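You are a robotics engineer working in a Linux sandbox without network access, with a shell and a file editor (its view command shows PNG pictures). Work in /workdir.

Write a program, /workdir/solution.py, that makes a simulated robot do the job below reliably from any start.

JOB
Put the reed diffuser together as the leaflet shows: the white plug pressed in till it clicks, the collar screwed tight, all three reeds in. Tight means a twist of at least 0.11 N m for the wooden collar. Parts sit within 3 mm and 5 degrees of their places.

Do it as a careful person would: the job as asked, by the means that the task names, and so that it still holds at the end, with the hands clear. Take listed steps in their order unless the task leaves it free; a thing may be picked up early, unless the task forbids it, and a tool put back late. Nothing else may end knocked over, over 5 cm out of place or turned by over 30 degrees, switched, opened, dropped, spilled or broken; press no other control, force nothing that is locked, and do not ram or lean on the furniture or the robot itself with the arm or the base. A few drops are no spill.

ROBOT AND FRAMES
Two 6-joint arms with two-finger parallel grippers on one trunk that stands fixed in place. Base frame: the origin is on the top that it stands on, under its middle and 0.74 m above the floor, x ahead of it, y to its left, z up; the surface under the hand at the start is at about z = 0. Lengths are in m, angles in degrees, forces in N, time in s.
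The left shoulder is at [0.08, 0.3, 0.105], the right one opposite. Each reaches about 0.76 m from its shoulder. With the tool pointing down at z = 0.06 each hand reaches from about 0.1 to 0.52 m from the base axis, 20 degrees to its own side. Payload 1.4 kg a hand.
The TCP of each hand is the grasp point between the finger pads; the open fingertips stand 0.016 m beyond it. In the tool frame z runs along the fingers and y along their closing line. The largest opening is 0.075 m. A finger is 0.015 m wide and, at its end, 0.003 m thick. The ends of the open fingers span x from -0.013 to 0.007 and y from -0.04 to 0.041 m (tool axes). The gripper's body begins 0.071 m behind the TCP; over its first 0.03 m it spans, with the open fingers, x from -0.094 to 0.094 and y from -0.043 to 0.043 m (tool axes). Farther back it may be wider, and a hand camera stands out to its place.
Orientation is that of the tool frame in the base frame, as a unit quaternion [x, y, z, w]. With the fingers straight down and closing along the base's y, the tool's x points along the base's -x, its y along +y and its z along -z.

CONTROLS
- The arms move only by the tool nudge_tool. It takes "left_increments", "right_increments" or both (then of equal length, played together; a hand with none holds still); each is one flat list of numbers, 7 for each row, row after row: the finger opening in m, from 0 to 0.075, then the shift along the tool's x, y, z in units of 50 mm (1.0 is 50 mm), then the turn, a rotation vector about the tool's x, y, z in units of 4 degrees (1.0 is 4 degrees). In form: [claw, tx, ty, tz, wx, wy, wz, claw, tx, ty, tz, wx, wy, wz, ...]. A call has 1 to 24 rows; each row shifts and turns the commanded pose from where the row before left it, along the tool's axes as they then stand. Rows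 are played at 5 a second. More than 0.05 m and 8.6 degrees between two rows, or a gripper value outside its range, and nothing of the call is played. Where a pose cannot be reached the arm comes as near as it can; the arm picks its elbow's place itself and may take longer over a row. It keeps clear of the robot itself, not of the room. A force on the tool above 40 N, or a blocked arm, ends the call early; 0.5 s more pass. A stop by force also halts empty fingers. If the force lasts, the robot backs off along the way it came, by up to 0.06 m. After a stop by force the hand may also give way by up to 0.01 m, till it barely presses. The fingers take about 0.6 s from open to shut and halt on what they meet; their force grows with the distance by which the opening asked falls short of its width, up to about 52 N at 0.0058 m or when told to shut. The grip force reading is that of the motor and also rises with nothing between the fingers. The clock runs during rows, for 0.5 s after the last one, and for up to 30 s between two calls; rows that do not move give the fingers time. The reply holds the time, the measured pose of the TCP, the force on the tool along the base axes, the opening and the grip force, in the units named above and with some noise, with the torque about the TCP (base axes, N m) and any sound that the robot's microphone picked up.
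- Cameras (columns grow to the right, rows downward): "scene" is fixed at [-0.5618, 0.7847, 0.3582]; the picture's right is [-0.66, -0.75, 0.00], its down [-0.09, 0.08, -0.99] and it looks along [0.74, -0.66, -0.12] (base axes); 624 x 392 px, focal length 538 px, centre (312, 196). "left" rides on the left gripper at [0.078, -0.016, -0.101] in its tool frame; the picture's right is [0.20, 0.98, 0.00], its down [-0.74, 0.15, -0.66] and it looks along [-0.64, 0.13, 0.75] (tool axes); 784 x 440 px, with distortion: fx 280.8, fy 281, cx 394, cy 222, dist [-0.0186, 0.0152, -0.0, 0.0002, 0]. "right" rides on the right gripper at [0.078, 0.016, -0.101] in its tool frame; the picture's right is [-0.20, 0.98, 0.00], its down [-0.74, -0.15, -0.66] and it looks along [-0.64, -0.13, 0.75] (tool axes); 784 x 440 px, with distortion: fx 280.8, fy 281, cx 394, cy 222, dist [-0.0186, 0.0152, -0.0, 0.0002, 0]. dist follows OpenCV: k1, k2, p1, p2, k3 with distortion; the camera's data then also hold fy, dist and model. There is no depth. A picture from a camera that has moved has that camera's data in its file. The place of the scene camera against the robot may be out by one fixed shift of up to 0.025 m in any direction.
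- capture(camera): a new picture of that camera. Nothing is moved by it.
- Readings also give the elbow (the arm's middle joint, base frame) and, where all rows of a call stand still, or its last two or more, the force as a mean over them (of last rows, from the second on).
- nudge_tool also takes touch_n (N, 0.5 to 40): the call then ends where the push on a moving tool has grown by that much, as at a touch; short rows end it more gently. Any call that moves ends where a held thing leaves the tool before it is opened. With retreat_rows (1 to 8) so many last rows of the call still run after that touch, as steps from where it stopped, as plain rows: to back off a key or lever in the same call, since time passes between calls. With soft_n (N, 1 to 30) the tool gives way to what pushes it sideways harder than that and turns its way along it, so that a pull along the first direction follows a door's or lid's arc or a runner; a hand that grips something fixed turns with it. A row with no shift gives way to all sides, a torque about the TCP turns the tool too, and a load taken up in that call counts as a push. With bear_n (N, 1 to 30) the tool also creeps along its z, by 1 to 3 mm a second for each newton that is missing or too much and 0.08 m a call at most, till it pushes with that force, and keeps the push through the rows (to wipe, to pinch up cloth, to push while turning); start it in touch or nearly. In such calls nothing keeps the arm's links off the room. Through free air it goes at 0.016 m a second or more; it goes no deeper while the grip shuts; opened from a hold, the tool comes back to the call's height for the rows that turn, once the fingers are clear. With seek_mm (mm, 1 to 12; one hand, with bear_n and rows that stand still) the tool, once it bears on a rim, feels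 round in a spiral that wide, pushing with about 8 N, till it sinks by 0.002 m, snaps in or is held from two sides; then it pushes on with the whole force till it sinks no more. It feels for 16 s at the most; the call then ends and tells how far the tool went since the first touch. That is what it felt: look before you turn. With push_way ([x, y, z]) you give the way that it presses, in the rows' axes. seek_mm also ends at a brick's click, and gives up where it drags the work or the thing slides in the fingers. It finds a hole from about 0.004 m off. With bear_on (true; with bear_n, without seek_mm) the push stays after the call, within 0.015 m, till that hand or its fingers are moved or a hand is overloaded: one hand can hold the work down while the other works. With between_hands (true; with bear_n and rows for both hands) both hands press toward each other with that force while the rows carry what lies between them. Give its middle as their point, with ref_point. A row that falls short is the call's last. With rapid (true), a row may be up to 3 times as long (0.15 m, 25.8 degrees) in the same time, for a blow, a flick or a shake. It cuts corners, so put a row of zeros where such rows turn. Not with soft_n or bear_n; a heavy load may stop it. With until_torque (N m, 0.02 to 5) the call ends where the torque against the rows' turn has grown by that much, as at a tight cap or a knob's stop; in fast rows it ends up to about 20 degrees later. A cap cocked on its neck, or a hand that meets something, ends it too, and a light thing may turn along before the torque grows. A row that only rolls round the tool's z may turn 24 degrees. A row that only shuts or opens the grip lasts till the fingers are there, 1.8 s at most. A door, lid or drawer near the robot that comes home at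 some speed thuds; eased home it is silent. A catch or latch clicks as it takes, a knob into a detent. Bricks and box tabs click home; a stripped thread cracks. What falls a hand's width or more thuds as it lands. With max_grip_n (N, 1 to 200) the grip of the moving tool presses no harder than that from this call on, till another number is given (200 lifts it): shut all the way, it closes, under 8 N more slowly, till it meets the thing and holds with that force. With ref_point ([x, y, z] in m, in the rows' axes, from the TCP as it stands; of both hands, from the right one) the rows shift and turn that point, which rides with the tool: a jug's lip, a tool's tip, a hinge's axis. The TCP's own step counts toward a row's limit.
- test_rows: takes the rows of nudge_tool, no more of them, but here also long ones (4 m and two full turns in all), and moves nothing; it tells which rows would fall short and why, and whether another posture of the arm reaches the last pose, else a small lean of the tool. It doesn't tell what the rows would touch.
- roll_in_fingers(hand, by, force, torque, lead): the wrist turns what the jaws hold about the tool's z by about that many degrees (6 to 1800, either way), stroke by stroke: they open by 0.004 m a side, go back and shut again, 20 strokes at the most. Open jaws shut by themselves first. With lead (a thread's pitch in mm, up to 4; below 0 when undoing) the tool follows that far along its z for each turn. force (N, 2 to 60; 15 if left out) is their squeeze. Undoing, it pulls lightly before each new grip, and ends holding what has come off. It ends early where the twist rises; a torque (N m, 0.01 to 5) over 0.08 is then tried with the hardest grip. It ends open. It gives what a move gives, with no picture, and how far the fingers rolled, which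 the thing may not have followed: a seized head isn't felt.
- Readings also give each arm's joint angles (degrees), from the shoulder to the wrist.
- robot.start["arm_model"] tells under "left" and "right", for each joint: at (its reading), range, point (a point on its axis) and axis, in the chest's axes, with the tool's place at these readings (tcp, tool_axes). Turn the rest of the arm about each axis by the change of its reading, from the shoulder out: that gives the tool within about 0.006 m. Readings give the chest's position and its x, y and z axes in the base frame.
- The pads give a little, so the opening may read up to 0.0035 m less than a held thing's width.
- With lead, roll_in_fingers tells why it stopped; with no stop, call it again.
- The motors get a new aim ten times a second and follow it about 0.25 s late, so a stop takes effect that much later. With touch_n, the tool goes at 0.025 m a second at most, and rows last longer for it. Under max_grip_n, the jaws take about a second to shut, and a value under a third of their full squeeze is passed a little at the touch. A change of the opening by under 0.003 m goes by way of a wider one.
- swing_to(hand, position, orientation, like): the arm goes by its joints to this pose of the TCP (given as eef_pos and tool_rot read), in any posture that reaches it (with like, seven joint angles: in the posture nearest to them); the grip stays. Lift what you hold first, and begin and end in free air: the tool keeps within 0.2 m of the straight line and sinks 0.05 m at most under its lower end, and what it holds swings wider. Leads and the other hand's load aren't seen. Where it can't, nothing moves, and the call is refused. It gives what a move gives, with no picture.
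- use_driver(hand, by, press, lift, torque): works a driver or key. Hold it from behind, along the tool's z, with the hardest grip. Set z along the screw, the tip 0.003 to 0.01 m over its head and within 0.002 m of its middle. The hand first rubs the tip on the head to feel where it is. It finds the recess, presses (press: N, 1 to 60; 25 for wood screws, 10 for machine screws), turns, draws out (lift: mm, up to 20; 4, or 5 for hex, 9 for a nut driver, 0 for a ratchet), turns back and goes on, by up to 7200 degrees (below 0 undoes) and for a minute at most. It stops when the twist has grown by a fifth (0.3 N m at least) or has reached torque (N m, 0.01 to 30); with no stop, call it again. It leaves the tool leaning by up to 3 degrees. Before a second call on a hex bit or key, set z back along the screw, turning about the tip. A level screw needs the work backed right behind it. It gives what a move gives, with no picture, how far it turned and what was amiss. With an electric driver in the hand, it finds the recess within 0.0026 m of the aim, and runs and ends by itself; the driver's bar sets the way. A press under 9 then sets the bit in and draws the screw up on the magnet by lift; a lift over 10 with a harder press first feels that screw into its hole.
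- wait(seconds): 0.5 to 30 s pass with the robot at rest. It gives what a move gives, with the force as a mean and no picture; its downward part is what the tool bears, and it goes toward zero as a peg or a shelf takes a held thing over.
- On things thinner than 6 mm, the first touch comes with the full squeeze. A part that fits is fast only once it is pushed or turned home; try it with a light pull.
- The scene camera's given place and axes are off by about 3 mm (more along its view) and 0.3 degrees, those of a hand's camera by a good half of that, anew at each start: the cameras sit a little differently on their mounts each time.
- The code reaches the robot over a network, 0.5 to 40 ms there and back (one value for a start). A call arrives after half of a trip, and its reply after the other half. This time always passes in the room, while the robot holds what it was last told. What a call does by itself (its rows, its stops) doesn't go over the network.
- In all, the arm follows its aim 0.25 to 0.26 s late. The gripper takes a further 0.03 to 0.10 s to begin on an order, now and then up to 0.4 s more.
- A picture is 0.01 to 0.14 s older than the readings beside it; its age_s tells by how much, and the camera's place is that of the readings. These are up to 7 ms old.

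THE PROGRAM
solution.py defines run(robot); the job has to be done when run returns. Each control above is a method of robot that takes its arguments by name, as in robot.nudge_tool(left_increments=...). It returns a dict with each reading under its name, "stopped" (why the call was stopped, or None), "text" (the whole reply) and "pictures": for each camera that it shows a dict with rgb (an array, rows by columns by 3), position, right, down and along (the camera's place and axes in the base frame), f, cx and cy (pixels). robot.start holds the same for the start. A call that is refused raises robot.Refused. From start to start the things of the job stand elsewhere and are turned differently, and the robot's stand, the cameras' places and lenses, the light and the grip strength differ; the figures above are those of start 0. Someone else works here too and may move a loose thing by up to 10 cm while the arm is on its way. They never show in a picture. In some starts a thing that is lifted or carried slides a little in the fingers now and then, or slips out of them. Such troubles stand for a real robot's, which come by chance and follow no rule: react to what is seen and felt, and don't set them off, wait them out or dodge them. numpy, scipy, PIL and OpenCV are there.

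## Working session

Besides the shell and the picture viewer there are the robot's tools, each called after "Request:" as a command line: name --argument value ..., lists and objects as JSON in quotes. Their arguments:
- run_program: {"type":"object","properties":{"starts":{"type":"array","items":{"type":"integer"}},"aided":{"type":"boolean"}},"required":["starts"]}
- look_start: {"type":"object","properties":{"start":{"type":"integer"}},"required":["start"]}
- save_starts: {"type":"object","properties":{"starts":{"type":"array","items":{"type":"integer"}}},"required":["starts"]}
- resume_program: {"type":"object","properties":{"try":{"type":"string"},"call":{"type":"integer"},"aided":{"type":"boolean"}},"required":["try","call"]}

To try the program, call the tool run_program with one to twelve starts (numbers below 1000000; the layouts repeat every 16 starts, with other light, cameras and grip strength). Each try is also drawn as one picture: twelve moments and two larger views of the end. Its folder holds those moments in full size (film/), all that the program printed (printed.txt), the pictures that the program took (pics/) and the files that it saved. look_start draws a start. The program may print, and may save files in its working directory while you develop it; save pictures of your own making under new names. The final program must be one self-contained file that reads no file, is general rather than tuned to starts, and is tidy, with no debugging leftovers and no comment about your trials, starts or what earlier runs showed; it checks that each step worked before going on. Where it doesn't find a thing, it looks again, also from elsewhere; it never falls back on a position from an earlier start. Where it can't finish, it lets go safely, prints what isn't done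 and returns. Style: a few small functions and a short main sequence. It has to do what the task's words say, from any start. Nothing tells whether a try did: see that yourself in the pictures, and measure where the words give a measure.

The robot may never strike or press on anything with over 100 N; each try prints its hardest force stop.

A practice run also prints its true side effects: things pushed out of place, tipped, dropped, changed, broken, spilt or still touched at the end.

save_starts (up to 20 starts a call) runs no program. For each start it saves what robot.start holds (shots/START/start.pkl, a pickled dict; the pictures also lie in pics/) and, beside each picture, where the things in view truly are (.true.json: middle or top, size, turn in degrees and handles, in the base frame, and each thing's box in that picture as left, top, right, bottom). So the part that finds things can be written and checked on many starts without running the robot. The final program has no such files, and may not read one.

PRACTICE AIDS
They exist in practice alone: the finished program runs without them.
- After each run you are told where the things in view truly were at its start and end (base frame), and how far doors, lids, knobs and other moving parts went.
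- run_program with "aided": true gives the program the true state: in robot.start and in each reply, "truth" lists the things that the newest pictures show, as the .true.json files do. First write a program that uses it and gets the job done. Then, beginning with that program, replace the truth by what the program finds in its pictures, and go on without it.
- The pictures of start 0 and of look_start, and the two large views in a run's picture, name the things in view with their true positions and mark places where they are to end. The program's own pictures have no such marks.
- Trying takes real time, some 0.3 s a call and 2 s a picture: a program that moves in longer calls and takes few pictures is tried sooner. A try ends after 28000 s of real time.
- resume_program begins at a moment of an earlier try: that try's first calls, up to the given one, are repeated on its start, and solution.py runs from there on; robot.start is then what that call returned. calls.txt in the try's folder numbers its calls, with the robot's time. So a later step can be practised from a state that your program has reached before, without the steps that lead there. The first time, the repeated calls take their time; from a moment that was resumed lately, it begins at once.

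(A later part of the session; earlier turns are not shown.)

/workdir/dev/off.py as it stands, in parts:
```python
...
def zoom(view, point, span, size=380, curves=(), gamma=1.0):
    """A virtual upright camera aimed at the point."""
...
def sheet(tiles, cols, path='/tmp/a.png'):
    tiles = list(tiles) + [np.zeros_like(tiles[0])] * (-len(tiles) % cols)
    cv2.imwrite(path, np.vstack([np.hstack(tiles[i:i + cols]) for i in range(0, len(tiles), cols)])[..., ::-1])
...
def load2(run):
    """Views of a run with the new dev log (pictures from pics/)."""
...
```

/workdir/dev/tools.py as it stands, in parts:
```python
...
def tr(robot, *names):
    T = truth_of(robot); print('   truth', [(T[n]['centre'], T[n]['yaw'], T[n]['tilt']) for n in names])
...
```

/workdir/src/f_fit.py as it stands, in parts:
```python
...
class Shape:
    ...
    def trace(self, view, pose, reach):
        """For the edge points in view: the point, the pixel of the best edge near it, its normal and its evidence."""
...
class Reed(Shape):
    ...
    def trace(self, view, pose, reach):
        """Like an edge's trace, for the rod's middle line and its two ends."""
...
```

Request:
run_program --starts '[0,1,2,3,4,5,6,7,8,9,10,11]' --aided true

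```text
start 0: the program ran to its end; ended at 1013 s after 593 calls; force stops 0; side effects: none; picture: runs/022_start0/film.png
truly, at the start (base frame, m): diffuser bottle middle [0.249, -0.041, 0.05], turned -148.0 degrees; diffuser reed middle [0.268, -0.198, 0.097], turned -70.0 degrees; diffuser reed middle [0.318, -0.233, 0.097], turned -70.0 degrees; diffuser reed middle [0.369, -0.267, 0.097], turned -70.0 degrees; neck plug middle [0.427, -0.069, 0.01], turned 149.0 degrees; wooden collar middle [0.424, 0.019, 0.015], turned 163.0 degrees; reed board middle [0.316, -0.232, 0.02], turned -70.0 degrees; collar board middle [0.29, 0.129, 0.005], turned -106.0 degrees; diffuser leaflet middle [0.575, -0.035, 0.133], turned -90.0 degrees
truly, at the end (base frame, m): diffuser bottle middle [0.239, -0.051, 0.05], turned -177.0 degrees; diffuser reed middle [0.236, -0.047, 0.092], turned -54.0 degrees; diffuser reed middle [0.327, -0.041, 0.003], turned -15.0 degrees; diffuser reed middle [0.366, -0.267, 0.097], turned -70.0 degrees; wooden collar middle [0.239, -0.051, 0.099], turned 53.0 degrees; reed board middle [0.316, -0.232, 0.02], turned -70.0 degrees; collar board middle [0.29, 0.129, 0.005], turned -106.0 degrees
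Setback: the collar is not seen where it was.
Setback: the reed is not seen in the fingers.
Setback: the reed is not seen in the fingers.
Setback: the reed is not seen in the fingers.
Setback: the reed stands on the plug.
Not done, as there were too many setbacks: put reeds in.

start 1: the program ran to its end; ended at 1077 s after 667 calls; force stops 0; side effects: reed is still touched; picture: runs/022_start1/film.png
truly, at the start (base frame, m): diffuser bottle middle [0.268, 0.018, 0.05], turned -146.0 degrees; diffuser reed middle [0.203, -0.099, 0.097], turned -73.0 degrees; diffuser reed middle [0.251, -0.136, 0.097], turned -73.0 degrees; diffuser reed middle [0.299, -0.174, 0.097], turned -73.0 degrees; neck plug middle [0.372, 0.279, 0.01], turned -115.0 degrees; wooden collar middle [0.349, 0.102, 0.02], turned -75.0 degrees; collar board middle [0.265, 0.17, 0.005], turned -90.0 degrees; reed board middle [0.249, -0.136, 0.02], turned -73.0 degrees; diffuser leaflet middle [0.554, -0.021, 0.133], turned -86.0 degrees
truly, at the end (base frame, m): diffuser bottle middle [0.263, 0.004, 0.05], turned -178.0 degrees; diffuser reed middle [0.216, -0.001, 0.277], turned -118.0 degrees; diffuser reed middle [0.252, -0.136, 0.097], turned -73.0 degrees; diffuser reed middle [0.3, -0.174, 0.097], turned -73.0 degrees; neck plug middle [0.263, 0.004, 0.098], turned 119.0 degrees; wooden collar middle [0.263, 0.004, 0.099], turned -164.0 degrees; reed board middle [0.249, -0.136, 0.02], turned -73.0 degrees; collar board middle [0.265, 0.17, 0.005], turned -90.0 degrees; diffuser leaflet middle [0.554, -0.021, 0.133], turned -86.0 degrees
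Setback: the collar is not seen where it was.
Setback: the bottle is not seen where it was.
Setback: the reed does not come to rest over the bottle.
Setback: the bottle is not seen where it was.
Setback: the left arm was stopped: row 21 (row 21: the arm can't take that pose from this posture; short by 0.007 m and 1.0 degrees).
Setback: the left arm has no free way.
The hands cannot be cleared, as the left arm has no free way.
Not done, as there were too many setbacks: put reeds in.

start 2: the program ran to its end; ended at 1195 s after 742 calls; force stops 0; side effects: none; picture: runs/022_start2/film.png
truly, at the start (base frame, m): diffuser bottle middle [0.206, -0.022, 0.05], turned -145.0 degrees; diffuser reed middle [0.352, -0.221, 0.097], turned -90.0 degrees; wooden collar middle [0.266, 0.302, 0.015], turned 145.0 degrees; collar board middle [0.315, 0.17, 0.005], turned -90.0 degrees; reed board middle [0.315, -0.17, 0.02], turned -90.0 degrees; diffuser leaflet middle [0.604, 0.079, 0.133], turned -93.0 degrees
truly, at the end (base frame, m): diffuser bottle middle [0.212, -0.017, 0.05], turned 177.0 degrees; diffuser reed middle [0.333, -0.025, 0.008], turned -18.0 degrees; diffuser reed middle [0.317, -0.171, 0.097], turned -90.0 degrees; diffuser reed middle [0.352, -0.221, 0.097], turned -90.0 degrees; wooden collar middle [0.212, -0.017, 0.099], turned -34.0 degrees; collar board middle [0.31, 0.171, 0.005], turned -90.0 degrees; reed board middle [0.315, -0.17, 0.02], turned -90.0 degrees
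Setback: the collar is not seen where it was.
Setback: the collar is not seen where it was.
Setback: the collar is not seen where it was.
Setback: the reed is not seen in the fingers.
Setback: the reed does not come to rest over the bottle.
Setback: the reed is not seen in the fingers.
Setback: the reed does not come to rest over the bottle.
Not done, as there were too many setbacks: put reeds in.

start 3: the program ran to its end; ended at 1390 s after 845 calls; force stops 0; side effects: none; picture: runs/022_start3/film.png
truly, at the start (base frame, m): diffuser bottle middle [0.419, 0.123, 0.05], turned -155.0 degrees; diffuser reed middle [0.269, -0.048, 0.097], turned -73.0 degrees; diffuser reed middle [0.317, -0.086, 0.097], turned -73.0 degrees; diffuser reed middle [0.365, -0.123, 0.097], turned -73.0 degrees; neck plug middle [0.188, 0.145, 0.01], turned 49.0 degrees; wooden collar middle [0.401, 0.349, 0.024], turned 95.0 degrees; collar board middle [0.337, 0.287, 0.005], turned -86.0 degrees; reed board middle [0.315, -0.085, 0.02], turned -73.0 degrees; diffuser leaflet middle [0.593, 0.108, 0.133], turned -91.0 degrees
truly, at the end (base frame, m): diffuser bottle middle [0.426, 0.127, 0.05], turned 114.0 degrees; diffuser reed middle [0.425, 0.133, 0.095], turned -49.0 degrees; diffuser reed middle [0.238, 0.082, 0.003], turned -150.0 degrees; diffuser reed middle [0.365, -0.123, 0.097], turned -73.0 degrees; neck plug middle [0.426, 0.127, 0.098], turned -84.0 degrees; wooden collar middle [0.426, 0.127, 0.099], turned -33.0 degrees; collar board middle [0.337, 0.287, 0.005], turned -86.0 degrees; reed board middle [0.315, -0.085, 0.02], turned -73.0 degrees
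Setback: the plug is not seen where it was.
Setback: the plug did not come to rest in its place.
Setback: the bottle is not seen where it was.
Setback: the collar is not seen where it was.
Setback: the reed is not seen in the fingers.
Setback: the reed does not come to rest over the bottle.
Setback: the bottle is not seen where it was.
Setback: the reed is not seen in the fingers.
Not done, as there were too many setbacks: put reeds in.

start 4: the program ran to its end; ended at 1576 s after 887 calls; force stops 0; side effects: none; picture: runs/022_start4/film.png
truly, at the start (base frame, m): diffuser bottle middle [0.324, 0.061, 0.05], turned -100.0 degrees; diffuser reed middle [0.18, -0.07, 0.097], turned -92.0 degrees; diffuser reed middle [0.213, -0.121, 0.097], turned -92.0 degrees; neck plug middle [0.245, 0.353, 0.01], turned -160.0 degrees; wooden collar middle [0.186, 0.246, 0.024], turned 45.0 degrees; collar board middle [0.212, 0.241, 0.005], turned -81.0 degrees; diffuser leaflet middle [0.509, 0.041, 0.133], turned -92.0 degrees; reed board middle [0.211, -0.12, 0.02], turned -92.0 degrees; box leaflet middle [0.749, -0.22, 0.013], turned -90.0 degrees
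truly, at the end (base frame, m): diffuser bottle middle [0.325, 0.068, 0.05], turned 170.0 degrees; diffuser reed middle [0.321, 0.073, 0.095], turned -72.0 degrees; diffuser reed middle [0.327, 0.062, 0.095], turned -80.0 degrees; diffuser reed middle [0.299, -0.003, 0.003], turned 89.0 degrees; neck plug middle [0.325, 0.068, 0.098], turned 88.0 degrees; wooden collar middle [0.325, 0.068, 0.099], turned -133.0 degrees; collar board middle [0.212, 0.241, 0.005], turned -81.0 degrees; reed board middle [0.211, -0.12, 0.02], turned -92.0 degrees; diffuser leaflet middle [0.509, 0.041, 0.133], turned -92.0 degrees
Setback: the plug is not seen where it was.
Setback: the collar is not seen where it was.
Setback: the collar is not seen where it was.
Setback: the bottle is not seen where it was.
Setback: the bottle is not seen where it was.
Setback: the bottle is not seen where it was.
Setback: the bottle is not seen where it was.
Setback: the bottle is not seen where it was.
Not done, as there were too many setbacks: put reeds in.

start 5: the program ran to its end; ended at 1118 s after 705 calls; force stops 1, the hardest at 40 N; side effects: none; picture: runs/022_start5/film.png
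truly, at the start (base frame, m): diffuser bottle middle [0.359, -0.012, 0.05], turned 10.0 degrees; diffuser reed middle [0.269, -0.106, 0.097], turned -82.0 degrees; diffuser reed middle [0.311, -0.15, 0.097], turned -82.0 degrees; diffuser reed middle [0.353, -0.195, 0.097], turned -82.0 degrees; neck plug middle [0.423, 0.066, 0.01], turned -9.0 degrees; wooden collar middle [0.297, 0.189, 0.024], turned 98.0 degrees; collar board middle [0.305, 0.198, 0.005], turned -67.0 degrees; reed board middle [0.309, -0.15, 0.02], turned -82.0 degrees; diffuser leaflet middle [0.595, -0.017, 0.133], turned -88.0 degrees
truly, at the end (base frame, m): diffuser bottle middle [0.357, 0.004, 0.05], turned -9.0 degrees; diffuser reed middle [0.251, -0.038, 0.008], turned -19.0 degrees; diffuser reed middle [0.311, -0.151, 0.097], turned -82.0 degrees; diffuser reed middle [0.353, -0.195, 0.097], turned -82.0 degrees; wooden collar middle [0.357, 0.004, 0.099], turned 27.0 degrees; collar board middle [0.305, 0.198, 0.005], turned -67.0 degrees; reed board middle [0.309, -0.15, 0.02], turned -82.0 degrees
Setback: the left arm was stopped: stopped in row 1 (left hand): the force on the tool passed its limit at 40 N (the readings are from after the stop); the commanded pose is now the measured one.
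Setback: the collar is not seen where it was.
Setback: the reed does not come to rest over the bottle.
Setback: the reed is not seen in the fingers.
Setback: the reed is not seen in the fingers.
Setback: the reed does not come to rest over the bottle.
Not done, as there were too many setbacks: put reeds in.

start 6: the program ran to its end; ended at 754 s after 453 calls; force stops 0; side effects: none; picture: runs/022_start6/film.png
truly, at the start (base frame, m): diffuser bottle middle [0.389, 0.092, 0.05], turned 82.0 degrees; diffuser reed middle [0.253, -0.061, 0.097], turned -76.0 degrees; diffuser reed middle [0.3, -0.101, 0.097], turned -76.0 degrees; diffuser reed middle [0.346, -0.141, 0.097], turned -76.0 degrees; neck plug middle [0.404, 0.17, 0.01], turned -158.0 degrees; wooden collar middle [0.378, 0.275, 0.02], turned 32.0 degrees; collar board middle [0.287, 0.255, 0.005], turned -100.0 degrees; diffuser leaflet middle [0.579, 0.128, 0.133], turned -80.0 degrees; reed board middle [0.297, -0.1, 0.02], turned -76.0 degrees
truly, at the end (base frame, m): diffuser bottle middle [0.379, 0.1, 0.05], turned 57.0 degrees; diffuser reed middle [0.372, 0.1, 0.095], turned -56.0 degrees; diffuser reed middle [0.3, -0.101, 0.097], turned -76.0 degrees; diffuser reed middle [0.346, -0.141, 0.097], turned -76.0 degrees; neck plug middle [0.379, 0.1, 0.098], turned -146.0 degrees; wooden collar middle [0.379, 0.1, 0.099], turned 8.0 degrees; collar board middle [0.287, 0.256, 0.005], turned -100.0 degrees; reed board middle [0.298, -0.1, 0.02], turned -76.0 degrees; diffuser leaflet middle [0.579, 0.128, 0.133], turned -80.0 degrees
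Setback: the collar is not seen where it was.
Setback: the collar is not seen where it was.
Not done, as there is no grip for the reed: put reeds in.

start 7: the program ran to its end; ended at 827 s after 495 calls; force stops 0; side effects: none; picture: runs/022_start7/film.png
truly, at the start (base frame, m): diffuser bottle middle [0.316, -0.093, 0.05], turned 109.0 degrees; diffuser reed middle [0.227, -0.221, 0.097], turned -91.0 degrees; diffuser reed middle [0.267, -0.271, 0.097], turned -90.0 degrees; diffuser reed middle [0.303, -0.321, 0.097], turned -90.0 degrees; neck plug middle [0.154, -0.204, 0.01], turned 74.0 degrees; wooden collar middle [0.22, 0.052, 0.024], turned 157.0 degrees; reed board middle [0.265, -0.27, 0.02], turned -90.0 degrees; collar board middle [0.274, 0.094, 0.005], turned -78.0 degrees; diffuser leaflet middle [0.525, -0.029, 0.133], turned -96.0 degrees
truly, at the end (base frame, m): diffuser bottle middle [0.322, -0.088, 0.05], turned 69.0 degrees; diffuser reed middle [0.315, -0.091, 0.095], turned -94.0 degrees; diffuser reed middle [0.267, -0.271, 0.097], turned -90.0 degrees; diffuser reed middle [0.303, -0.322, 0.097], turned -90.0 degrees; neck plug middle [0.322, -0.088, 0.098], turned -2.0 degrees; wooden collar middle [0.322, -0.088, 0.099], turned 81.0 degrees; reed board middle [0.265, -0.27, 0.02], turned -90.0 degrees; collar board middle [0.274, 0.094, 0.005], turned -78.0 degrees
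Setback: the collar is not seen where it was.
Setback: the collar is not seen where it was.
Setback: the collar is not seen where it was.
Not done, as there is no grip for the reed: put reeds in.

start 8: the program ran to its end; ended at 1356 s after 807 calls; force stops 0; side effects: reed is still touched; picture: runs/022_start8/film.png
truly, at the start (base frame, m): diffuser bottle middle [0.088, -0.058, 0.05], turned 168.0 degrees; diffuser reed middle [0.182, -0.171, 0.097], turned -90.0 degrees; diffuser reed middle [0.217, -0.221, 0.097], turned -90.0 degrees; diffuser reed middle [0.252, -0.271, 0.097], turned -90.0 degrees; neck plug middle [0.038, 0.109, 0.01], turned 60.0 degrees; wooden collar middle [0.339, 0.025, 0.015], turned 64.0 degrees; reed board middle [0.215, -0.22, 0.02], turned -90.0 degrees; diffuser leaflet middle [0.504, -0.076, 0.133], turned -87.0 degrees; collar board middle [0.217, 0.148, 0.005], turned -91.0 degrees
truly, at the end (base frame, m): diffuser bottle middle [0.086, -0.062, 0.05], turned 137.0 degrees; diffuser reed middle [0.081, -0.061, 0.094], turned -135.0 degrees; diffuser reed middle [0.115, 0.003, 0.275], turned -135.0 degrees; diffuser reed middle [0.252, -0.271, 0.097], turned -90.0 degrees; wooden collar middle [0.086, -0.062, 0.099], turned 115.0 degrees; collar board middle [0.217, 0.148, 0.005], turned -91.0 degrees; reed board middle [0.215, -0.22, 0.02], turned -90.0 degrees
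Setback: the collar is not seen where it was.
Setback: the collar is not seen where it was.
Setback: the left arm has no free way.
Setback: the left arm has no free way.
Setback: the right arm was stopped: row 11 (row 11: the arm can't take that pose from this posture; short by 0.008 m and 3.0 degrees).
Setback: the right arm has no free way.
The hands cannot be cleared, as the right arm has no free way.
Not done, as there were too many setbacks: put reeds in.

start 9: the program ran to its end; ended at 1138 s after 661 calls; force stops 0; side effects: none; picture: runs/022_start9/film.png
truly, at the start (base frame, m): diffuser bottle middle [0.199, 0.036, 0.05], turned 112.0 degrees; diffuser reed middle [0.285, -0.108, 0.097], turned -91.0 degrees; diffuser reed middle [0.318, -0.159, 0.097], turned -91.0 degrees; diffuser reed middle [0.352, -0.21, 0.097], turned -91.0 degrees; neck plug middle [0.319, 0.079, 0.01], turned 81.0 degrees; wooden collar middle [0.403, 0.006, 0.015], turned 14.0 degrees; collar board middle [0.297, 0.192, 0.005], turned -89.0 degrees; reed board middle [0.317, -0.158, 0.02], turned -91.0 degrees; diffuser leaflet middle [0.581, 0.024, 0.133], turned -90.0 degrees
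truly, at the end (base frame, m): diffuser bottle middle [0.203, 0.035, 0.05], turned 74.0 degrees; diffuser reed middle [0.199, 0.039, 0.095], turned -99.0 degrees; diffuser reed middle [0.206, 0.031, 0.095], turned -86.0 degrees; diffuser reed middle [0.349, -0.208, 0.097], turned -91.0 degrees; neck plug middle [0.203, 0.035, 0.098], turned -17.0 degrees; wooden collar middle [0.203, 0.035, 0.099], turned -69.0 degrees; collar board middle [0.297, 0.192, 0.005], turned -89.0 degrees; reed board middle [0.317, -0.158, 0.02], turned -91.0 degrees
Setback: the collar is not seen where it was.
Setback: the collar is not seen where it was.
Setback: the bottle is not seen where it was.
Setback: the bottle is not seen where it was.
Setback: the bottle is not seen where it was.
Setback: the bottle is not seen where it was.
Not done, as there were too many setbacks: put reeds in.

start 10: the program ran to its end; ended at 1055 s after 583 calls; force stops 0; side effects: none; picture: runs/022_start10/film.png
truly, at the start (base frame, m): diffuser bottle middle [0.264, -0.05, 0.05], turned -82.0 degrees; diffuser reed middle [0.232, -0.171, 0.097], turned -90.0 degrees; diffuser reed middle [0.302, -0.271, 0.097], turned -90.0 degrees; neck plug middle [0.258, 0.124, 0.019], turned 5.0 degrees; wooden collar middle [0.231, 0.196, 0.02], turned 41.0 degrees; reed board middle [0.265, -0.22, 0.02], turned -90.0 degrees; collar board middle [0.243, 0.106, 0.005], turned -81.0 degrees; diffuser leaflet middle [0.539, -0.035, 0.133], turned -95.0 degrees; wick dish middle [0.21, -0.205, -0.161], turned -90.0 degrees
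truly, at the end (base frame, m): diffuser bottle middle [0.244, -0.055, 0.05], turned 176.0 degrees; diffuser reed middle [0.242, -0.05, 0.095], turned -106.0 degrees; diffuser reed middle [0.331, -0.042, 0.003], turned -15.0 degrees; diffuser reed middle [0.301, -0.271, 0.097], turned -90.0 degrees; wooden collar middle [0.244, -0.055, 0.099], turned 177.0 degrees; reed board middle [0.266, -0.22, 0.02], turned -90.0 degrees; collar board middle [0.243, 0.106, 0.005], turned -81.0 degrees
Setback: the collar is not seen where it was.
Setback: the collar is not seen where it was.
Setback: the reed is not seen in the fingers.
Setback: the bottle is not seen where it was.
Setback: the bottle is not seen where it was.
Setback: the bottle is not seen where it was.
Not done, as there were too many setbacks: put reeds in.

start 11: the program ran to its end; ended at 1079 s after 671 calls; force stops 0; side effects: none; picture: runs/022_start11/film.png
truly, at the start (base frame, m): diffuser bottle middle [0.294, 0.037, 0.05], turned 49.0 degrees; diffuser reed middle [0.169, -0.121, 0.097], turned -80.0 degrees; diffuser reed middle [0.212, -0.165, 0.097], turned -80.0 degrees; diffuser reed middle [0.255, -0.208, 0.097], turned -80.0 degrees; neck plug middle [0.235, 0.307, 0.01], turned 128.0 degrees; wooden collar middle [0.103, 0.116, 0.015], turned -158.0 degrees; collar board middle [0.215, 0.17, 0.005], turned -90.0 degrees; reed board middle [0.21, -0.164, 0.02], turned -80.0 degrees; diffuser leaflet middle [0.501, 0.017, 0.133], turned -90.0 degrees
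truly, at the end (base frame, m): diffuser bottle middle [0.292, 0.048, 0.05], turned 31.0 degrees; diffuser reed middle [0.293, 0.053, 0.095], turned -66.0 degrees; diffuser reed middle [0.301, -0.035, 0.003], turned 89.0 degrees; diffuser reed middle [0.253, -0.207, 0.097], turned -80.0 degrees; neck plug middle [0.292, 0.048, 0.098], turned 14.0 degrees; wooden collar middle [0.292, 0.048, 0.099], turned 124.0 degrees; collar board middle [0.215, 0.17, 0.005], turned -90.0 degrees; reed board middle [0.21, -0.164, 0.02], turned -80.0 degrees
Setback: the collar is not seen where it was.
Setback: the reed does not come to rest over the bottle.
Setback: the bottle is not seen where it was.
Setback: the reed is not seen in the fingers.
Setback: the bottle is not seen where it was.
Not done, as there were too many setbacks: put reeds in.
```

```bash
cd /workdir && tail -qn1 runs/022_*/trace.txt | cut -c1-150 | head -4; cat > dev/tr.sh <<'E'
#!/bin/bash
# tr.sh RUN from to : compact trace
sed -n "/$2/,/${3:-zzzz}/p" /workdir/runs/$1/trace.txt | sed -E 's/ true tilt / t/g; s/, /,/g; s/ +/ /g; s/\b0\./\./g' | cut -c1-${W:-170}
E
chmod +x dev/tr.sh; dev/tr.sh 022_start9 "== set_plug" "== put_reeds" | grep -v aligned
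```

```text
[593 1013s] end; real 2319 cpu 183 {'nudge_tool': 1457, 'wait': 207, 'capture': 262}
[667 1078s] end; real 2435 cpu 198 {'nudge_tool': 1483, 'wait': 242, 'capture': 301}
[583 1055s] end; real 2163 cpu 200 {'nudge_tool': 1292, 'wait': 188, 'capture': 264}
[671 1079s] end; real 2328 cpu 190 {'nudge_tool': 1396, 'wait': 230, 'capture': 297}
[60 73s] == set_plug_in call 60
[60 73s] pick plug left 20
[63 106s] sight [.85] moved [.3,.8,.0] err [1.1,.8,-.1] t0
[66 109s] sight [.81] moved [.2,.2,.0] err [1.3,.9,-.1] t0
[72 114s] sight [.74] moved [.5,-.2,.0] err [1.7,.7,-.1] t0
[73 116s] grip .0288 [-.6,.0,9.3]
[83 136s] hold [.53,.73] tip-head [.5,-.2,25.7] tilt 1.8 H [-.9,-.3,8.5] part err [-.1,.9,.1] t2 head err [.3,1.5,-.6] t0
[89 143s] HEARD snap
[90 146s] sink 6 over lowest 6.7 top 108.2 [-.6 1.74 8.33]
[94 156s] == press_plug_home call 94
[94 156s] == set_collar_on call 94
[94 156s] pick collar left 20
[97 161s] sight [.94] moved [-.3,-.1,-.0] err [.1,-.4,-.6] t0
[100 164s] sight [.96] moved [-.0,-.0,-.0] err [.1,-.4,-.6] t0
[106 169s] sight [.87] moved [-.0,-.5,-.0] err [.1,-.9,-.6] t0
[107 171s] grip .042 [-5.2,.0,-1.2]
[118 195s] hold [.78,.87] tip-head [-.3,-2.8,25.0] tilt .3 H [-4.8,-.4,-1.9] part err [.7,1.3,.2] t0 head err [.9,1.1,-.1] t0
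[129 206s] hold [.78,.88] tip-head [.6,.2,24.0] tilt .4 H [-5.1,.1,-1.8] part err [.3,.9,.3] t0 head err [.7,.8,.1] t0
[137 217s] sink 6 over lowest 5.0 top 118.4 [-.81 1.34 7.48]
[141 225s] == screw_collar_tight call 141
[141 225s] stroke by left 10 142.5
[144 230s] sight [.91] moved [.4,.1,-.0] err [1.4,1.2,-.8] t0
[147 232s] sight [.89] moved [.3,.0,-.0] err [1.8,1.3,-.8] t0
[153 237s] sight [.81] moved [-1.0,.3,-.0] err [.9,1.6,-.8] t0
[154 238s] grip .0419 [-1.0,.0,-2.1]
[168 261s] stroke [.01,.06,.01,.03,.02,.04,.01,.03,.04,.04] F [-.5 .8 8. .12 .1 -.01] top [199.5,39.1,115.5]
[173 272s] sight [.65] moved [2.7,-.0,.0] err [3.2,2.1,-1.8] t0
[174 274s] grip .0419 [-6.2,.0,-6.0]
[188 297s] stroke [.02,.02,.03,.03,.04,.07,-.0,.08,.05,.03] F [-1. 1.4 8.5 -.05 -.01 .02] top [199.4,38.2,112.6]
[193 308s] SETBACK the collar is not seen where it was [.43]
[218 357s] locate bottle 6 True [.8] [([200.2,38.3,100.0],0,'err [.2,1.3,.0] t0')]
[218 357s] stroke by left 10 142.5
[221 363s] sight [.86] moved [-.2,.1,-.0] err [.1,1.4,.3] t0
[224 365s] sight [.88] moved [.3,.0,-.0] err [.5,1.5,.3] t0
[228 368s] sight [.78] moved [-.5,.0,-.0] err [.0,1.6,.3] t0
[229 370s] grip .0419 [-1.0,.0,-2.1]
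[243 393s] stroke [.04,.05,.02,-.02,.04,.03,.01,.06,.01,.04] F [-.7 1.4 7.5 .06 .08 .02] top [199.9,39.5,114.3]
[248 404s] sight [.85] moved [1.2,-.5,-.0] err [1.1,1.9,-.9] t0
[249 405s] grip .0415 [-5.2,.0,-5.4]
[263 428s] stroke [.05,.06,.03,.03,-.03,.01,.04,.03,.01,.05] F [-1.6 -.4 15.3 .08 -.01 . ] top [200.5,39.4,111.2]
[268 439s] SETBACK the collar is not seen where it was [.44]
[292 487s] locate bottle 6 True [.74] [([201.1,39.5,100.0],0,'err [1.1,1.5,.0] t0')]
[292 487s] stroke by left 10 150.0
[295 493s] sight [.76] moved [-1.0,-1.1,-.0] err [.2,.5,.8] t0
[298 495s] sight [.71] moved [-.9,-.3,-.0] err [-.6,.3,.8] t0
[304 500s] sight [.63] moved [.8,.4,-.0] err [.4,.7,.8] t0
[305 501s] grip .0419 [-1.8,.0,-2.0]
[319 524s] stroke [.04,.05,.03,.02,.02,.02,.05,.02,.1,.14] F [ 1.7 -1.5 11.8 .16 .16 -.03] top [200.3,40.0,112.8]
[324 536s] sight [.82] moved [.4,-1.2,-.0] err [.8,1.8,-.5] t0
[325 537s] grip .0419 [-4.2,.0,-6.9]
[332 548s] stroke [.24,.27,.26] F [-.9 2.3 4.1 -.1 -.1 .01] top [203.7,36.9,111.3]
[349 585s] == put_reeds_in call 349
```

```bash
cd /workdir && W=200 dev/tr.sh 022_start9 "== put_reeds" | sed -E 's/head err.*//' | grep -v "^\[.*shows" | head -48
```

```text
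[349 585s] == put_reeds_in call 349
[363 616s] aligned 4 of 4 [16,16,15,16] [203.8,36.7,113.8]
[363 616s] ribs 102.0 -17.0
[363 616s] free [.72,.59] [[-5.5,1.8,.0],[1.2,-5.7,.0],[4.3,3.9,.0]]
[363 616s] == put_in_reed call 363
[363 616s] pick reed left 40
[366 624s] sight [.9] moved [1.5,-1.7,.0] err [.8,-1.1,-2.5] t1
[369 626s] sight [.9] moved [.2,-.1,.0] err [1.2,-1.1,-2.5] t1
[373 629s] sight [.89] moved [-.5,.3,-.0] err [.3,-1.1,-2.5] t1
[374 631s] grip .004 [-27.9,.0,-29.3]
[384 650s] aligned 3 of 3 [19,28,23] [204.2,35.3,113.7]
[384 650s] hold [.88,1.0] tip-head [-34.1,10.5,16.2] tilt .5 H [-27.9,-.0,-29.3] part err [1.7,.0,-1.6] t1 
[396 661s] aligned 2 of 3 [28,19] [203.0,36.9,113.3]
[396 661s] hold [.73,1.0] tip-head [-7.9,.6,5.3] tilt .6 H [-26.9,-1.7,-29.4] part err [-1.1,.1,-1.9] t1 
[408 672s] aligned 2 of 3 [19,28] [203.3,37.2,113.0]
[408 672s] hold [.77,.98] tip-head [-6.2,.6,5.0] tilt .5 H [-26.2,-2.5,-28.5] part err [-1.5,.4,-3.5] t0 
[420 682s] aligned 2 of 3 [28,19] [203.2,36.9,113.0]
[420 682s] hold [.83,1.0] tip-head [-5.0,1.9,4.4] tilt .4 H [-26.3,-2.3,-28.6] part err [-1.4,.4,-3.1] t0 
[444 730s] aligned 4 of 4 [15,16,15,16] [203.2,36.4,112.2]
[444 730s] ribs 104.0 -17.0
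[444 730s] free [.74] [[1.4,-5.6,.0],[4.2,4.0,.0]]
[444 730s] == put_in_reed call 444
[444 730s] pick reed left 40
[447 739s] sight [1.0] moved [1.0,.9,-.0] err [-.1,1.3,-1.3] t2
[450 741s] sight [1.0] moved [-.0,.2,.0] err [-.1,1.5,-1.3] t2
[454 744s] sight [1.0] moved [-1.2,1.6,.0] err [-1.2,3.0,-1.3] t2
[455 746s] grip .0039 [-27.1,.0,-29.9]
[465 765s] SETBACK the bottle is not seen where it was [.0]
[483 807s] locate bottle 4 True [.79] [([203.9,36.2,100.0],0,'err [.9,1.2,.0] t0')]
[490 823s] aligned 2 of 2 [16,16] [204.1,36.8,113.8]
[490 823s] ribs 102.0 -17.0
[490 823s] free [.86] [[1.2,-5.7,.0],[4.3,3.9,.0]]
[490 823s] == put_in_reed call 490
[499 842s] aligned 2 of 3 [28,26] [203.4,35.4,113.6]
[499 842s] hold [.88,.86] tip-head [5.9,-35.2,17.3] tilt .3 H [-29.9,-.9,-30.1] part err [-.3,.9,1.5] t0 
[509 852s] aligned 2 of 3 [26,28] [203.5,35.3,113.6]
[509 852s] hold [.93,1.0] tip-head [.9,-5.2,3.7] tilt .3 H [-29.3,-1.6,-29.3] part err [.2,.8,-.1] t0 
[531 898s] SETBACK the bottle is not seen where it was [.0]
[553 944s] locate bottle 6 True [.68,.37,.28] [([203.5,36.6,100.0],0,'err [.5,1.6,.0] t0')]
[567 976s] SETBACK the bottle is not seen where it was [.0]
[589 1023s] locate bottle 6 False [.59] [([203.5,36.6,100.0],0,'err [.5,1.6,.0] t0')]
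[645 1098s] locate bottle 24 True [.65,.32,.36,.35] [([203.2,36.3,100.0],0,'err [.2,1.3,.0] t0')]
[659 1135s] SETBACK the bottle is not seen where it was [.0]
[661 1138s] end; real 2378 cpu 199 {'nudge_tool': 1424,'wait': 233,'capture': 319}
```

```bash
cd /workdir && for s in 0 2 5; do echo "--- $s"; W=150 dev/tr.sh 022_start$s "== put_in_reed" | sed -E 's/head err.*//' | grep -E "hold|SETB|grip|pick|SET D|HEARD" | head -14; done
```

```text
--- 0
[352 582s] pick reed right 40
[365 595s] grip .0041 [-28.5,.0,-29.7]
[375 615s] SETBACK the reed is not seen in the fingers [.96,.0,.0]
[410 696s] hold [.94,.99] tip-head [-24.7,27.0,15.8] tilt .3 H [-26.3,-1.0,-31.4] part err [3.2,-.5,-.3] t0 
[422 707s] hold [.94,1.0] tip-head [-3.4,4.7,5.8] tilt .3 H [-26.3,-1.4,-32.2] part err [2.6,-.8,.2] t0 
[446 755s] pick reed left 50
[459 772s] grip .0043 [-33.5,.0,-22.6]
[469 790s] SETBACK the reed is not seen in the fingers [.86,.0,.0]
[503 866s] hold [.89,.96] tip-head [-12.9,-34.7,15.3] tilt .4 H [-34.5,1.1,-24.1] part err [.6,.1,1.2] t0 
[514 876s] SETBACK the reed is not seen in the fingers [.88,.0,.0]
[548 946s] hold [.7,1.0] tip-head [-19.5,28.7,15.6] tilt .5 H [-34.3,.2,-23.5] part err [2.3,.3,.6] t0 
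[560 958s] hold [.76,.76] tip-head [-2.0,3.1,5.8] tilt .8 H [-33.5,-.3,-23.6] part err [2.1,.3,-.5] t0 
[572 969s] hold [.75,.75] tip-head [-4.0,4.7,2.4] tilt .1 H [-32.1,-1.3,-22.9] part err [.3,.3,-1.4] t1 
[578 977s] SETBACK the reed stands on the plug []
--- 2
[428 725s] pick reed left 40
[441 741s] grip .0041 [-29.0,.0,-29.4]
[451 763s] hold [.91,.9] tip-head [-15.8,32.8,14.8] tilt .6 H [-29.2,.6,-29.2] part err [-.2,-.1,-3.3] t1 
[461 772s] SETBACK the reed is not seen in the fingers [.88,.0,.0]
[524 887s] hold [.71,.93] tip-head [-16.6,34.1,15.4] tilt .1 H [-31.0,.8,-32.4] part err [-.6,.9,.7] t0 
[536 900s] hold [.74,.88] tip-head [-2.4,2.0,4.1] tilt .6 H [-30.4,1.1,-31.7] part err [-.8,.1,-1.0] t1 
[546 912s] hold [.73,.89] tip-head [-3.3,2.9,3.5] tilt .8 H [-30.2,.8,-30.4] part err [.0,-.8,-1.4] t1 
[558 924s] hold [.74,.87] tip-head [-2.8,3.7,3.4] tilt .5 H [-29.8,1.0,-28.6] part err [.4,-1.6,-3.4] t0 
[570 937s] hold [.72,.86] tip-head [-3.2,3.8,2.6] tilt .7 H [-29.2,1.6,-26.7] part err [.8,-3.4,-5.0] t0 
[582 949s] hold [.74,.83] tip-head [-3.2,2.2,3.9] tilt .8 H [-28.9,1.1,-24.7] part err [.9,-4.8,-6.7] t1 
[586 952s] SETBACK the reed does not come to rest over the bottle []
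[620 1021s] hold [.72,.59] tip-head [-18.9,32.6,14.8] tilt .3 H [-27.5,.1,-25.4] part err [1.3,-2.7,-6.9] t1 
[632 1033s] SETBACK the reed is not seen in the fingers [.67,.38,.27]
[666 1106s] hold [.87,.91] tip-head [-19.1,38.2,15.0] tilt .6 H [-26.3,.3,-27.8] part err [.4,.5,-5.9] t1 
--- 5
[400 660s] pick reed left 40
[412 677s] grip .0038 [-28.0,.0,-30.4]
[423 701s] hold [.87,1.0] tip-head [-32.4,22.4,17.6] tilt .4 H [-26.3,.5,-33.9] part err [1.0,1.2,.5] t0 
[435 714s] hold [.82,1.0] tip-head [-5.2,3.4,1.5] tilt .1 H [-25.6,-.6,-33.0] part err [-.4,.8,-.3] t0 
[447 726s] hold [.87,1.0] tip-head [-4.8,.8,3.3] tilt .2 H [-25.4,-.4,-30.1] part err [.5,-.7,-2.1] t0 
[459 737s] hold [.86,1.0] tip-head [-6.4,2.2,2.4] tilt .2 H [-24.6,-1.7,-29.1] part err [1.0,-1.4,-3.9] t0 
[471 749s] hold [.83,.97] tip-head [-4.5,.7,3.5] tilt .7 H [-24.5,-1.2,-27.5] part err [.5,-3.0,-5.2] t0 
[484 763s] hold [.9,.95] tip-head [-6.6,-.4,3.1] tilt .4 H [-23.5,-2.9,-25.7] part err [-.4,-4.0,-7.3] t0 
[485 764s] SETBACK the reed does not come to rest over the bottle []
[519 833s] SETBACK the reed is not seen in the fingers [.85,.0,.0]
[581 940s] hold [.88,.99] tip-head [-30.1,24.5,12.5] tilt .5 H [-23.7,.2,-25.6] part err [3.0,-.8,-7.6] t0 
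[593 952s] SETBACK the reed is not seen in the fingers [.89,.0,.14]
[627 1023s] hold [.92,.94] tip-head [-32.0,18.3,13.9] tilt .5 H [-23.3,-.5,-27.6] part err [1.1,.1,-5.7] t0 
[639 1037s] hold [.93,1.0] tip-head [-6.0,2.5,6.8] tilt .4 H [-24.1,.1,-28.3] part err [1.4,.5,-4.1] t0 
```

```bash
cd /workdir && grep -A1 -B1 -E "^\[(447|484) " runs/022_start5/trace.txt | grep -E "aligned|hold" | cut -c1-220; python - <<'E'
exec(open('/workdir/dev/off.py').read())
arms,V,d=load2('022_start5'); caps=d['caps']
ix=[i for i in caps if 471<i<=484]; tiles=[]
for i in ix:
    v=V[i]; print(i, v.arm.side, v.origin.round(3), [(t['centre'],t['tilt']) for t in v.reeds if t['centre'][2]>.15], v.truth.get('wooden collar',{}).get('centre'))
    im=v.rgb.copy(); im[v.free<.5]=im[v.free<.5]//2+np.array([60,0,0],np.uint8); tiles.append(cv2.resize(im,(600,337),interpolation=cv2.INTER_AREA))
tiles.append(np.hstack([zoom(V[i],[.356,.005,.12],.06,size=337)[:,68:268] for i in ix]))
sheet(tiles,2)
E
```

```text
[435 714s]  hold [0.82, 1.0] tip-head [-5.2, 3.4, 1.5] tilt 0.1 H [-25.6, -0.6, -33.0] part err [-0.4, 0.8, -0.3] true tilt 0 head err [-0.2, 1.5, 0.5] true tilt 0
[447 726s]  aligned 2 of 3 [27, 21] [357.4, 5.1, 113.2]
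[447 726s]  hold [0.87, 1.0] tip-head [-4.8, 0.8, 3.3] tilt 0.2 H [-25.4, -0.4, -30.1] part err [0.5, -0.7, -2.1] true tilt 0 head err [0.4, 1.1, -0.1] true tilt 0
[459 737s]  aligned 2 of 3 [21, 28] [357.4, 5.1, 113.2]
[471 749s]  hold [0.83, 0.97] tip-head [-4.5, 0.7, 3.5] tilt 0.7 H [-24.5, -1.2, -27.5] part err [0.5, -3.0, -5.2] true tilt 0 head err [0.3, 0.4, 0.6] true tilt 0
[484 763s]  aligned 2 of 3 [21, 27] [356.7, 6.0, 113.1]
[484 763s]  hold [0.9, 0.95] tip-head [-6.6, -0.4, 3.1] tilt 0.4 H [-23.5, -2.9, -25.7] part err [-0.4, -4.0, -7.3] true tilt 0 head err [-0.3, 2.0, -0.1] true tilt 0
478 right [ 0.204 -0.06   0.251] [([0.351, 0.01, 0.211], 0)] [0.357, 0.004, 0.099]
482 right [ 0.358 -0.227  0.265] [([0.351, 0.01, 0.211], 0)] [0.357, 0.004, 0.099]
484 left [0.266 0.096 0.284] [([0.351, 0.01, 0.211], 0)] [0.357, 0.004, 0.099]
```

View /tmp/a.png

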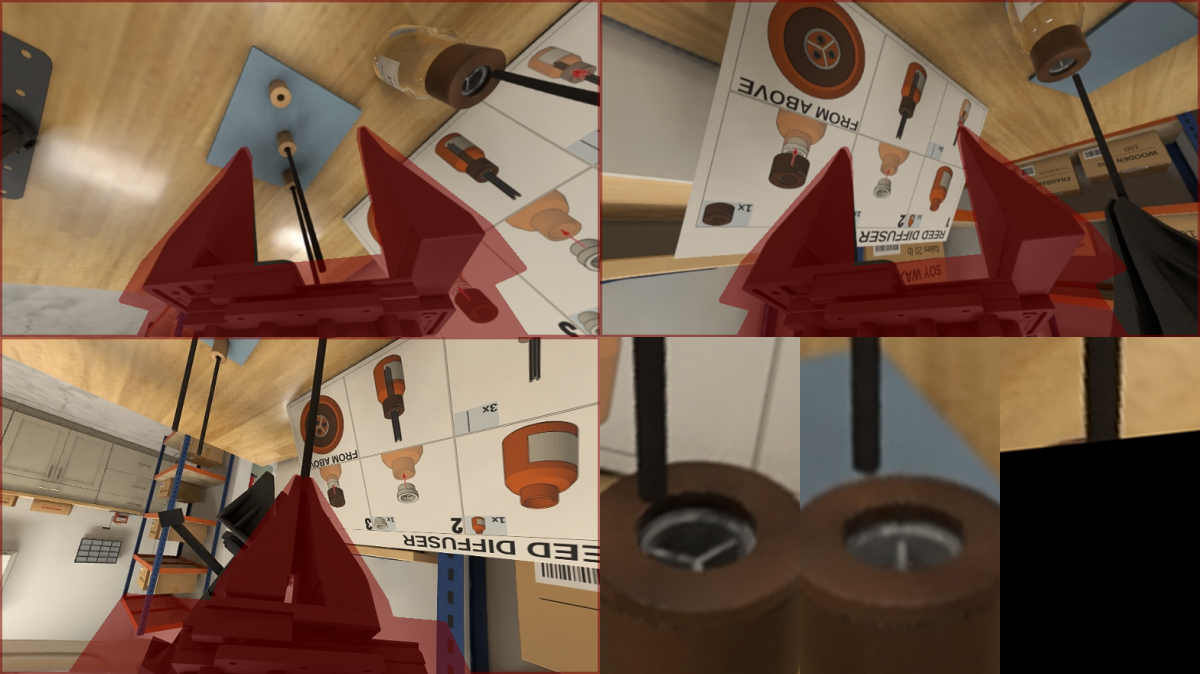

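```bash
cd /workdir && grep -B5 -m1 STOPPED runs/022_start5/trace.txt | cut -c1-190; python - <<'E'
exec(open('/workdir/dev/off.py').read())
for run in ('022_start1','022_start8','022_start5'):
    arms,V,d=load2(run); log=d['log']
    for i,(n,k,r) in enumerate(log):
        if r.get('stopped') or any('out of reach' in key for key in r):
            print(run,i,r['stopped'], [(key,v) for key,v in r.items() if 'reach' in key])
            for j in (i-1,i): print('   ',[x for x in log[j][1] if 'incr' in x], log[j][2].get('left_joint angles'), log[j][2].get('right_joint angles'), log[j][2].get('left_contact_force'))
E
grep -B3 "no free way" runs/022_start8/trace.txt | cut -c1-150 | head -12; grep -B3 -m1 "no free way" runs/022_start1/trace.txt | cut -c1-150
```

```text
[211 315s]  stroke [0.04, 0.09, 0.05, 0.04, 0.06, 0.05, 0.03, -0.02] F [ 1.7  -1.8   7.6   0.09 -0.14  0.04] top [355.8, -12.5, 113.5]
[216 325s]  sight [0.71] moved [-0.6, 5.2, 0.0] err [0.2, -0.3, -3.8] true tilt 0
[217 327s]  grip 0.0417 [-11.6, 0.0, -7.1]
[229 346s]  stroke [0.1, 0.07, 0.11, 0.07, 0.07, 0.08, 0.01, 0.04] F [ 2.5   0.2  13.7   0.22  0.19 -0.06] top [355.1, -5.5, 109.9]
[234 356s]  sight [0.56] moved [8.2, -0.7, -0.0] err [7.3, 0.8, -6.3] true tilt 0
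[235 357s]   STOPPED stopped in row 1 (left hand): the force on the tool passed its limit at 40 N (the readings are from after the stop); the commanded pose is now the measured one
022_start1 661 None [('left hand out of reach, approached as far as the arm can', "row 21 (row 21: the arm can't take that pose from this posture; short by 0.007 m and 1.0 degrees)")]
    [] None None None
    ['left_increments'] [5.9, -55.7, 0.0, 98.3, 54.2, 65.7, 55.8] [64.0, 1.5, 0.0, 81.1, 53.7, 114.4, 20.0] [-0.2, -0.4, 2.6]
022_start8 801 None [('right hand out of reach, approached as far as the arm can', "row 11 (row 11: the arm can't take that pose from this posture; short by 0.008 m and 3.0 degrees)")]
    [] None None None
    ['right_increments'] [80.1, -7.3, 0.0, 90.4, 47.3, 59.8, -27.6] [78.6, -44.6, 0.0, 79.9, 64.4, 114.1, 36.7] [-0.6, -1.7, 0.7]
022_start5 235 stopped in row 1 (left hand): the force on the tool passed its limit at 40 N (the readings are from after the stop); the commanded pose is now the measured one []
    [] None None None
    ['left_increments'] [51.0, 27.9, 0.0, 75.2, 67.4, 116.5, 61.1] [-10.6, -25.6, 0.0, 84.7, 79.0, 88.7, -5.1] [-3.3, 6.3, -0.1]
[518 842s] free [0.57] [[-5.7, 0.8, 0.0], [2.2, -5.4, 0.0], [3.6, 4.6, 0.0]]
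[518 842s] == put_in_reed call 518
[518 842s] pick reed left 60
[518 842s] SETBACK the left arm has no free way []
--
[632 1061s] free [0.66] [[-5.7, 0.8, 0.0], [2.2, -5.4, 0.0], [3.6, 4.6, 0.0]]
[632 1061s] == put_in_reed call 632
[632 1061s] pick reed left 60
[632 1061s] SETBACK the left arm has no free way []
--
[795 1336s]  aligned 2 of 3 [23, 27] [87.1, -59.8, 113.4]
[795 1336s]  hold [0.85, 0.9] tip-head [-4.9, 4.3, 5.5] tilt 1.7 H [-34.1, 0.3, -23.6] part err [2.5, 3.0, -3.7] true tilt 2 head err [1.1, 2.2, 0.2] 
[656 1051s] free [0.81] [[2.9, 5.0, 0.0], [-5.8, 0.0, 0.0], [2.9, -5.0, 0.0]]
[656 1051s] == put_in_reed call 656
[661 1068s] SETBACK the left arm was stopped: row 21 (row 21: the arm can't take that pose from this posture; short by 0.007 m and 1.0 degrees) []
[664 1072s] SETBACK the left arm has no free way []
```

```bash
cd /workdir && for s in 0 1 2 3 4 5 6 7 8 9 10 11; do echo -n "$s: "; grep -E " ribs | shows " runs/022_start$s/trace.txt | awk '/ribs/{ if ($5=="None") e="?"; else e=(($4-$5+780)%120)-60; printf " | %s:", e} /shows/{printf " %s", $4}'; echo; done | sed 's/ 0\./ ./g'; for s in 0 1 2 3 4 5 6 7 8 9 10 11; do echo -n "$s: "; grep -E " stroke \[" runs/022_start$s/trace.txt | sed -E 's/.*stroke \[([^]]*)\].*/\1/' | tr '\n' ',' | tr -d ' ' | python -c "
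import sys,numpy as np
t=np.array([float(x) for x in sys.stdin.read().split(',') if x]); print(len(t), 'free max %.2f mean %.2f'%(t[:-9].max(),t[:-9].mean()), t[-9:].tolist())"; done; grep -h -E "sink|HEARD" runs/022_start{3,4,7}/trace.txt | cut -c1-90 | head -16
```

```text
0:  | 0: .0 .0 .0 | 0: .0 .0 .0 | 0: 1.0 .0 .0 | 0: 1.0 .0 .0 | -2: .12 .0 .0
1:  | -1: .0 .0 .0 | -1: .0 .0 .0 | -1: .06 .0 .0 | 1: .0 .0 .0
2:  | 0: .0 .0 .0 | 0: .0 .0 .0 | 0: .0 .0 .0 | 0: .0 .0 .0
3:  | 0: .0 .0 .0 | 0: .94 .0 .0 | 0: .88 .0 .0 | 0: 1.0 .62 .0 | 2: 1.0 .0 .0
4:  | 0: .0 .0 .0 | 2: 1.0 .0 .0 | -4: 1.0 1.0 .0 | 0: 1.0 .88 .0
5:  | -1: .0 .0 .0 | -1: .0 .0 .0 | -1: .0 .0 .0 | -1: .0 .0 .0
6:  | -2: .0 .0 .0 | 0: .0 .0 .0
7:  | -2: .0 .0 .0 | -4: .0 .0 .0
8:  | 1: .0 .0 .0 | 1: .0 .0 .0 | 1: .0 .0 .0 | 1: .0 .0 .0
9:  | -1: .0 .0 .0 | 1: 1.0 .0 .0 | -1: .94 .0 .06
10:  | 0: .0 .0 .0 | 0: .0 .0 .0 | 0: .94 .0 .0 | 0: 1.0 .06 .0
11:  | 0: .0 .0 .0 | 0: 1.0 .0 .0 | 0: 1.0 .0 .0 | 2: 1.0 .0 .0 | 2: 1.0 .0 .0
0: 52 free max 0.07 mean 0.03 [0.04, 0.06, 0.03, -0.01, 0.04, 0.1, 0.15, 0.16, 0.16]
1: 53 free max 0.09 mean 0.04 [0.02, 0.08, 0.11, 0.15, 0.25, 0.28, 0.26, 0.25, 0.26]
2: 51 free max 0.07 mean 0.02 [0.01, 0.02, -0.0, -0.0, 0.08, 0.12, 0.2, 0.26, 0.25]
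3: 58 free max 0.27 mean 0.05 [0.07, 0.01, 0.01, 0.04, 0.1, 0.09, 0.28, 0.26, 0.22]
4: 56 free max 0.08 mean 0.03 [0.06, 0.12, 0.2, 0.26, 0.21, 0.25, 0.22, 0.24, 0.23]
5: 50 free max 0.11 mean 0.05 [0.01, 0.01, 0.04, 0.02, 0.09, 0.11, 0.14, 0.2, 0.21]
6: 53 free max 0.07 mean 0.02 [0.03, 0.06, 0.04, 0.04, 0.07, 0.04, 0.15, 0.25, 0.25]
7: 51 free max 0.10 mean 0.03 [0.03, -0.0, -0.01, 0.03, 0.04, 0.06, 0.28, 0.25, 0.24]
8: 53 free max 0.08 mean 0.04 [0.02, 0.04, 0.07, 0.06, 0.02, 0.06, 0.14, 0.19, 0.27]
9: 53 free max 0.08 mean 0.03 [0.02, 0.02, 0.05, 0.02, 0.1, 0.14, 0.24, 0.27, 0.26]
10: 56 free max 0.08 mean 0.04 [0.12, 0.17, 0.22, 0.24, 0.2, 0.12, 0.22, 0.28, 0.2]
11: 51 free max 0.09 mean 0.04 [0.02, 0.02, 0.06, 0.04, 0.07, 0.04, 0.15, 0.16, 0.22]
[153 261s]  sink 6 over lowest 16.2 top 118.4 [ 0.54 -0.55  8.36]
[211 345s]  sink 6 over lowest 10.4 top 111.1 [ 0.94 -0.21  8.01]
[227 367s]   HEARD snap
[228 369s]  sink 6 over lowest 10.5 top None [-1.34  0.88  7.59]
[275 433s]  sink 6 over lowest 5.7 top 117.8 [-2.39  1.04  7.44]
[842 1383s]  sink 3 over lowest -0.3 top 47.5 [ 0.07 -1.09  3.58]
[208 357s]   HEARD snap
[209 359s]  sink 6 over lowest 5.6 top 110.7 [ 1.24 -1.51  7.54]
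[362 644s]  sink 6 over lowest 5.2 top 119.8 [-0.96  0.2   7.7 ]
[883 1566s]  sink 3 over lowest -3.5 top 44.6 [-0.5  -0.34  3.49]
[103 162s]  sink 6 over lowest 8.0 top 110.2 [-0.53  1.27  8.59]
[119 184s]   HEARD snap
[120 186s]  sink 6 over lowest 10.5 top None [-1.55 -0.5   7.94]
[164 254s]  sink 6 over lowest 5.0 top 118.3 [0.31 0.78 8.35]
```

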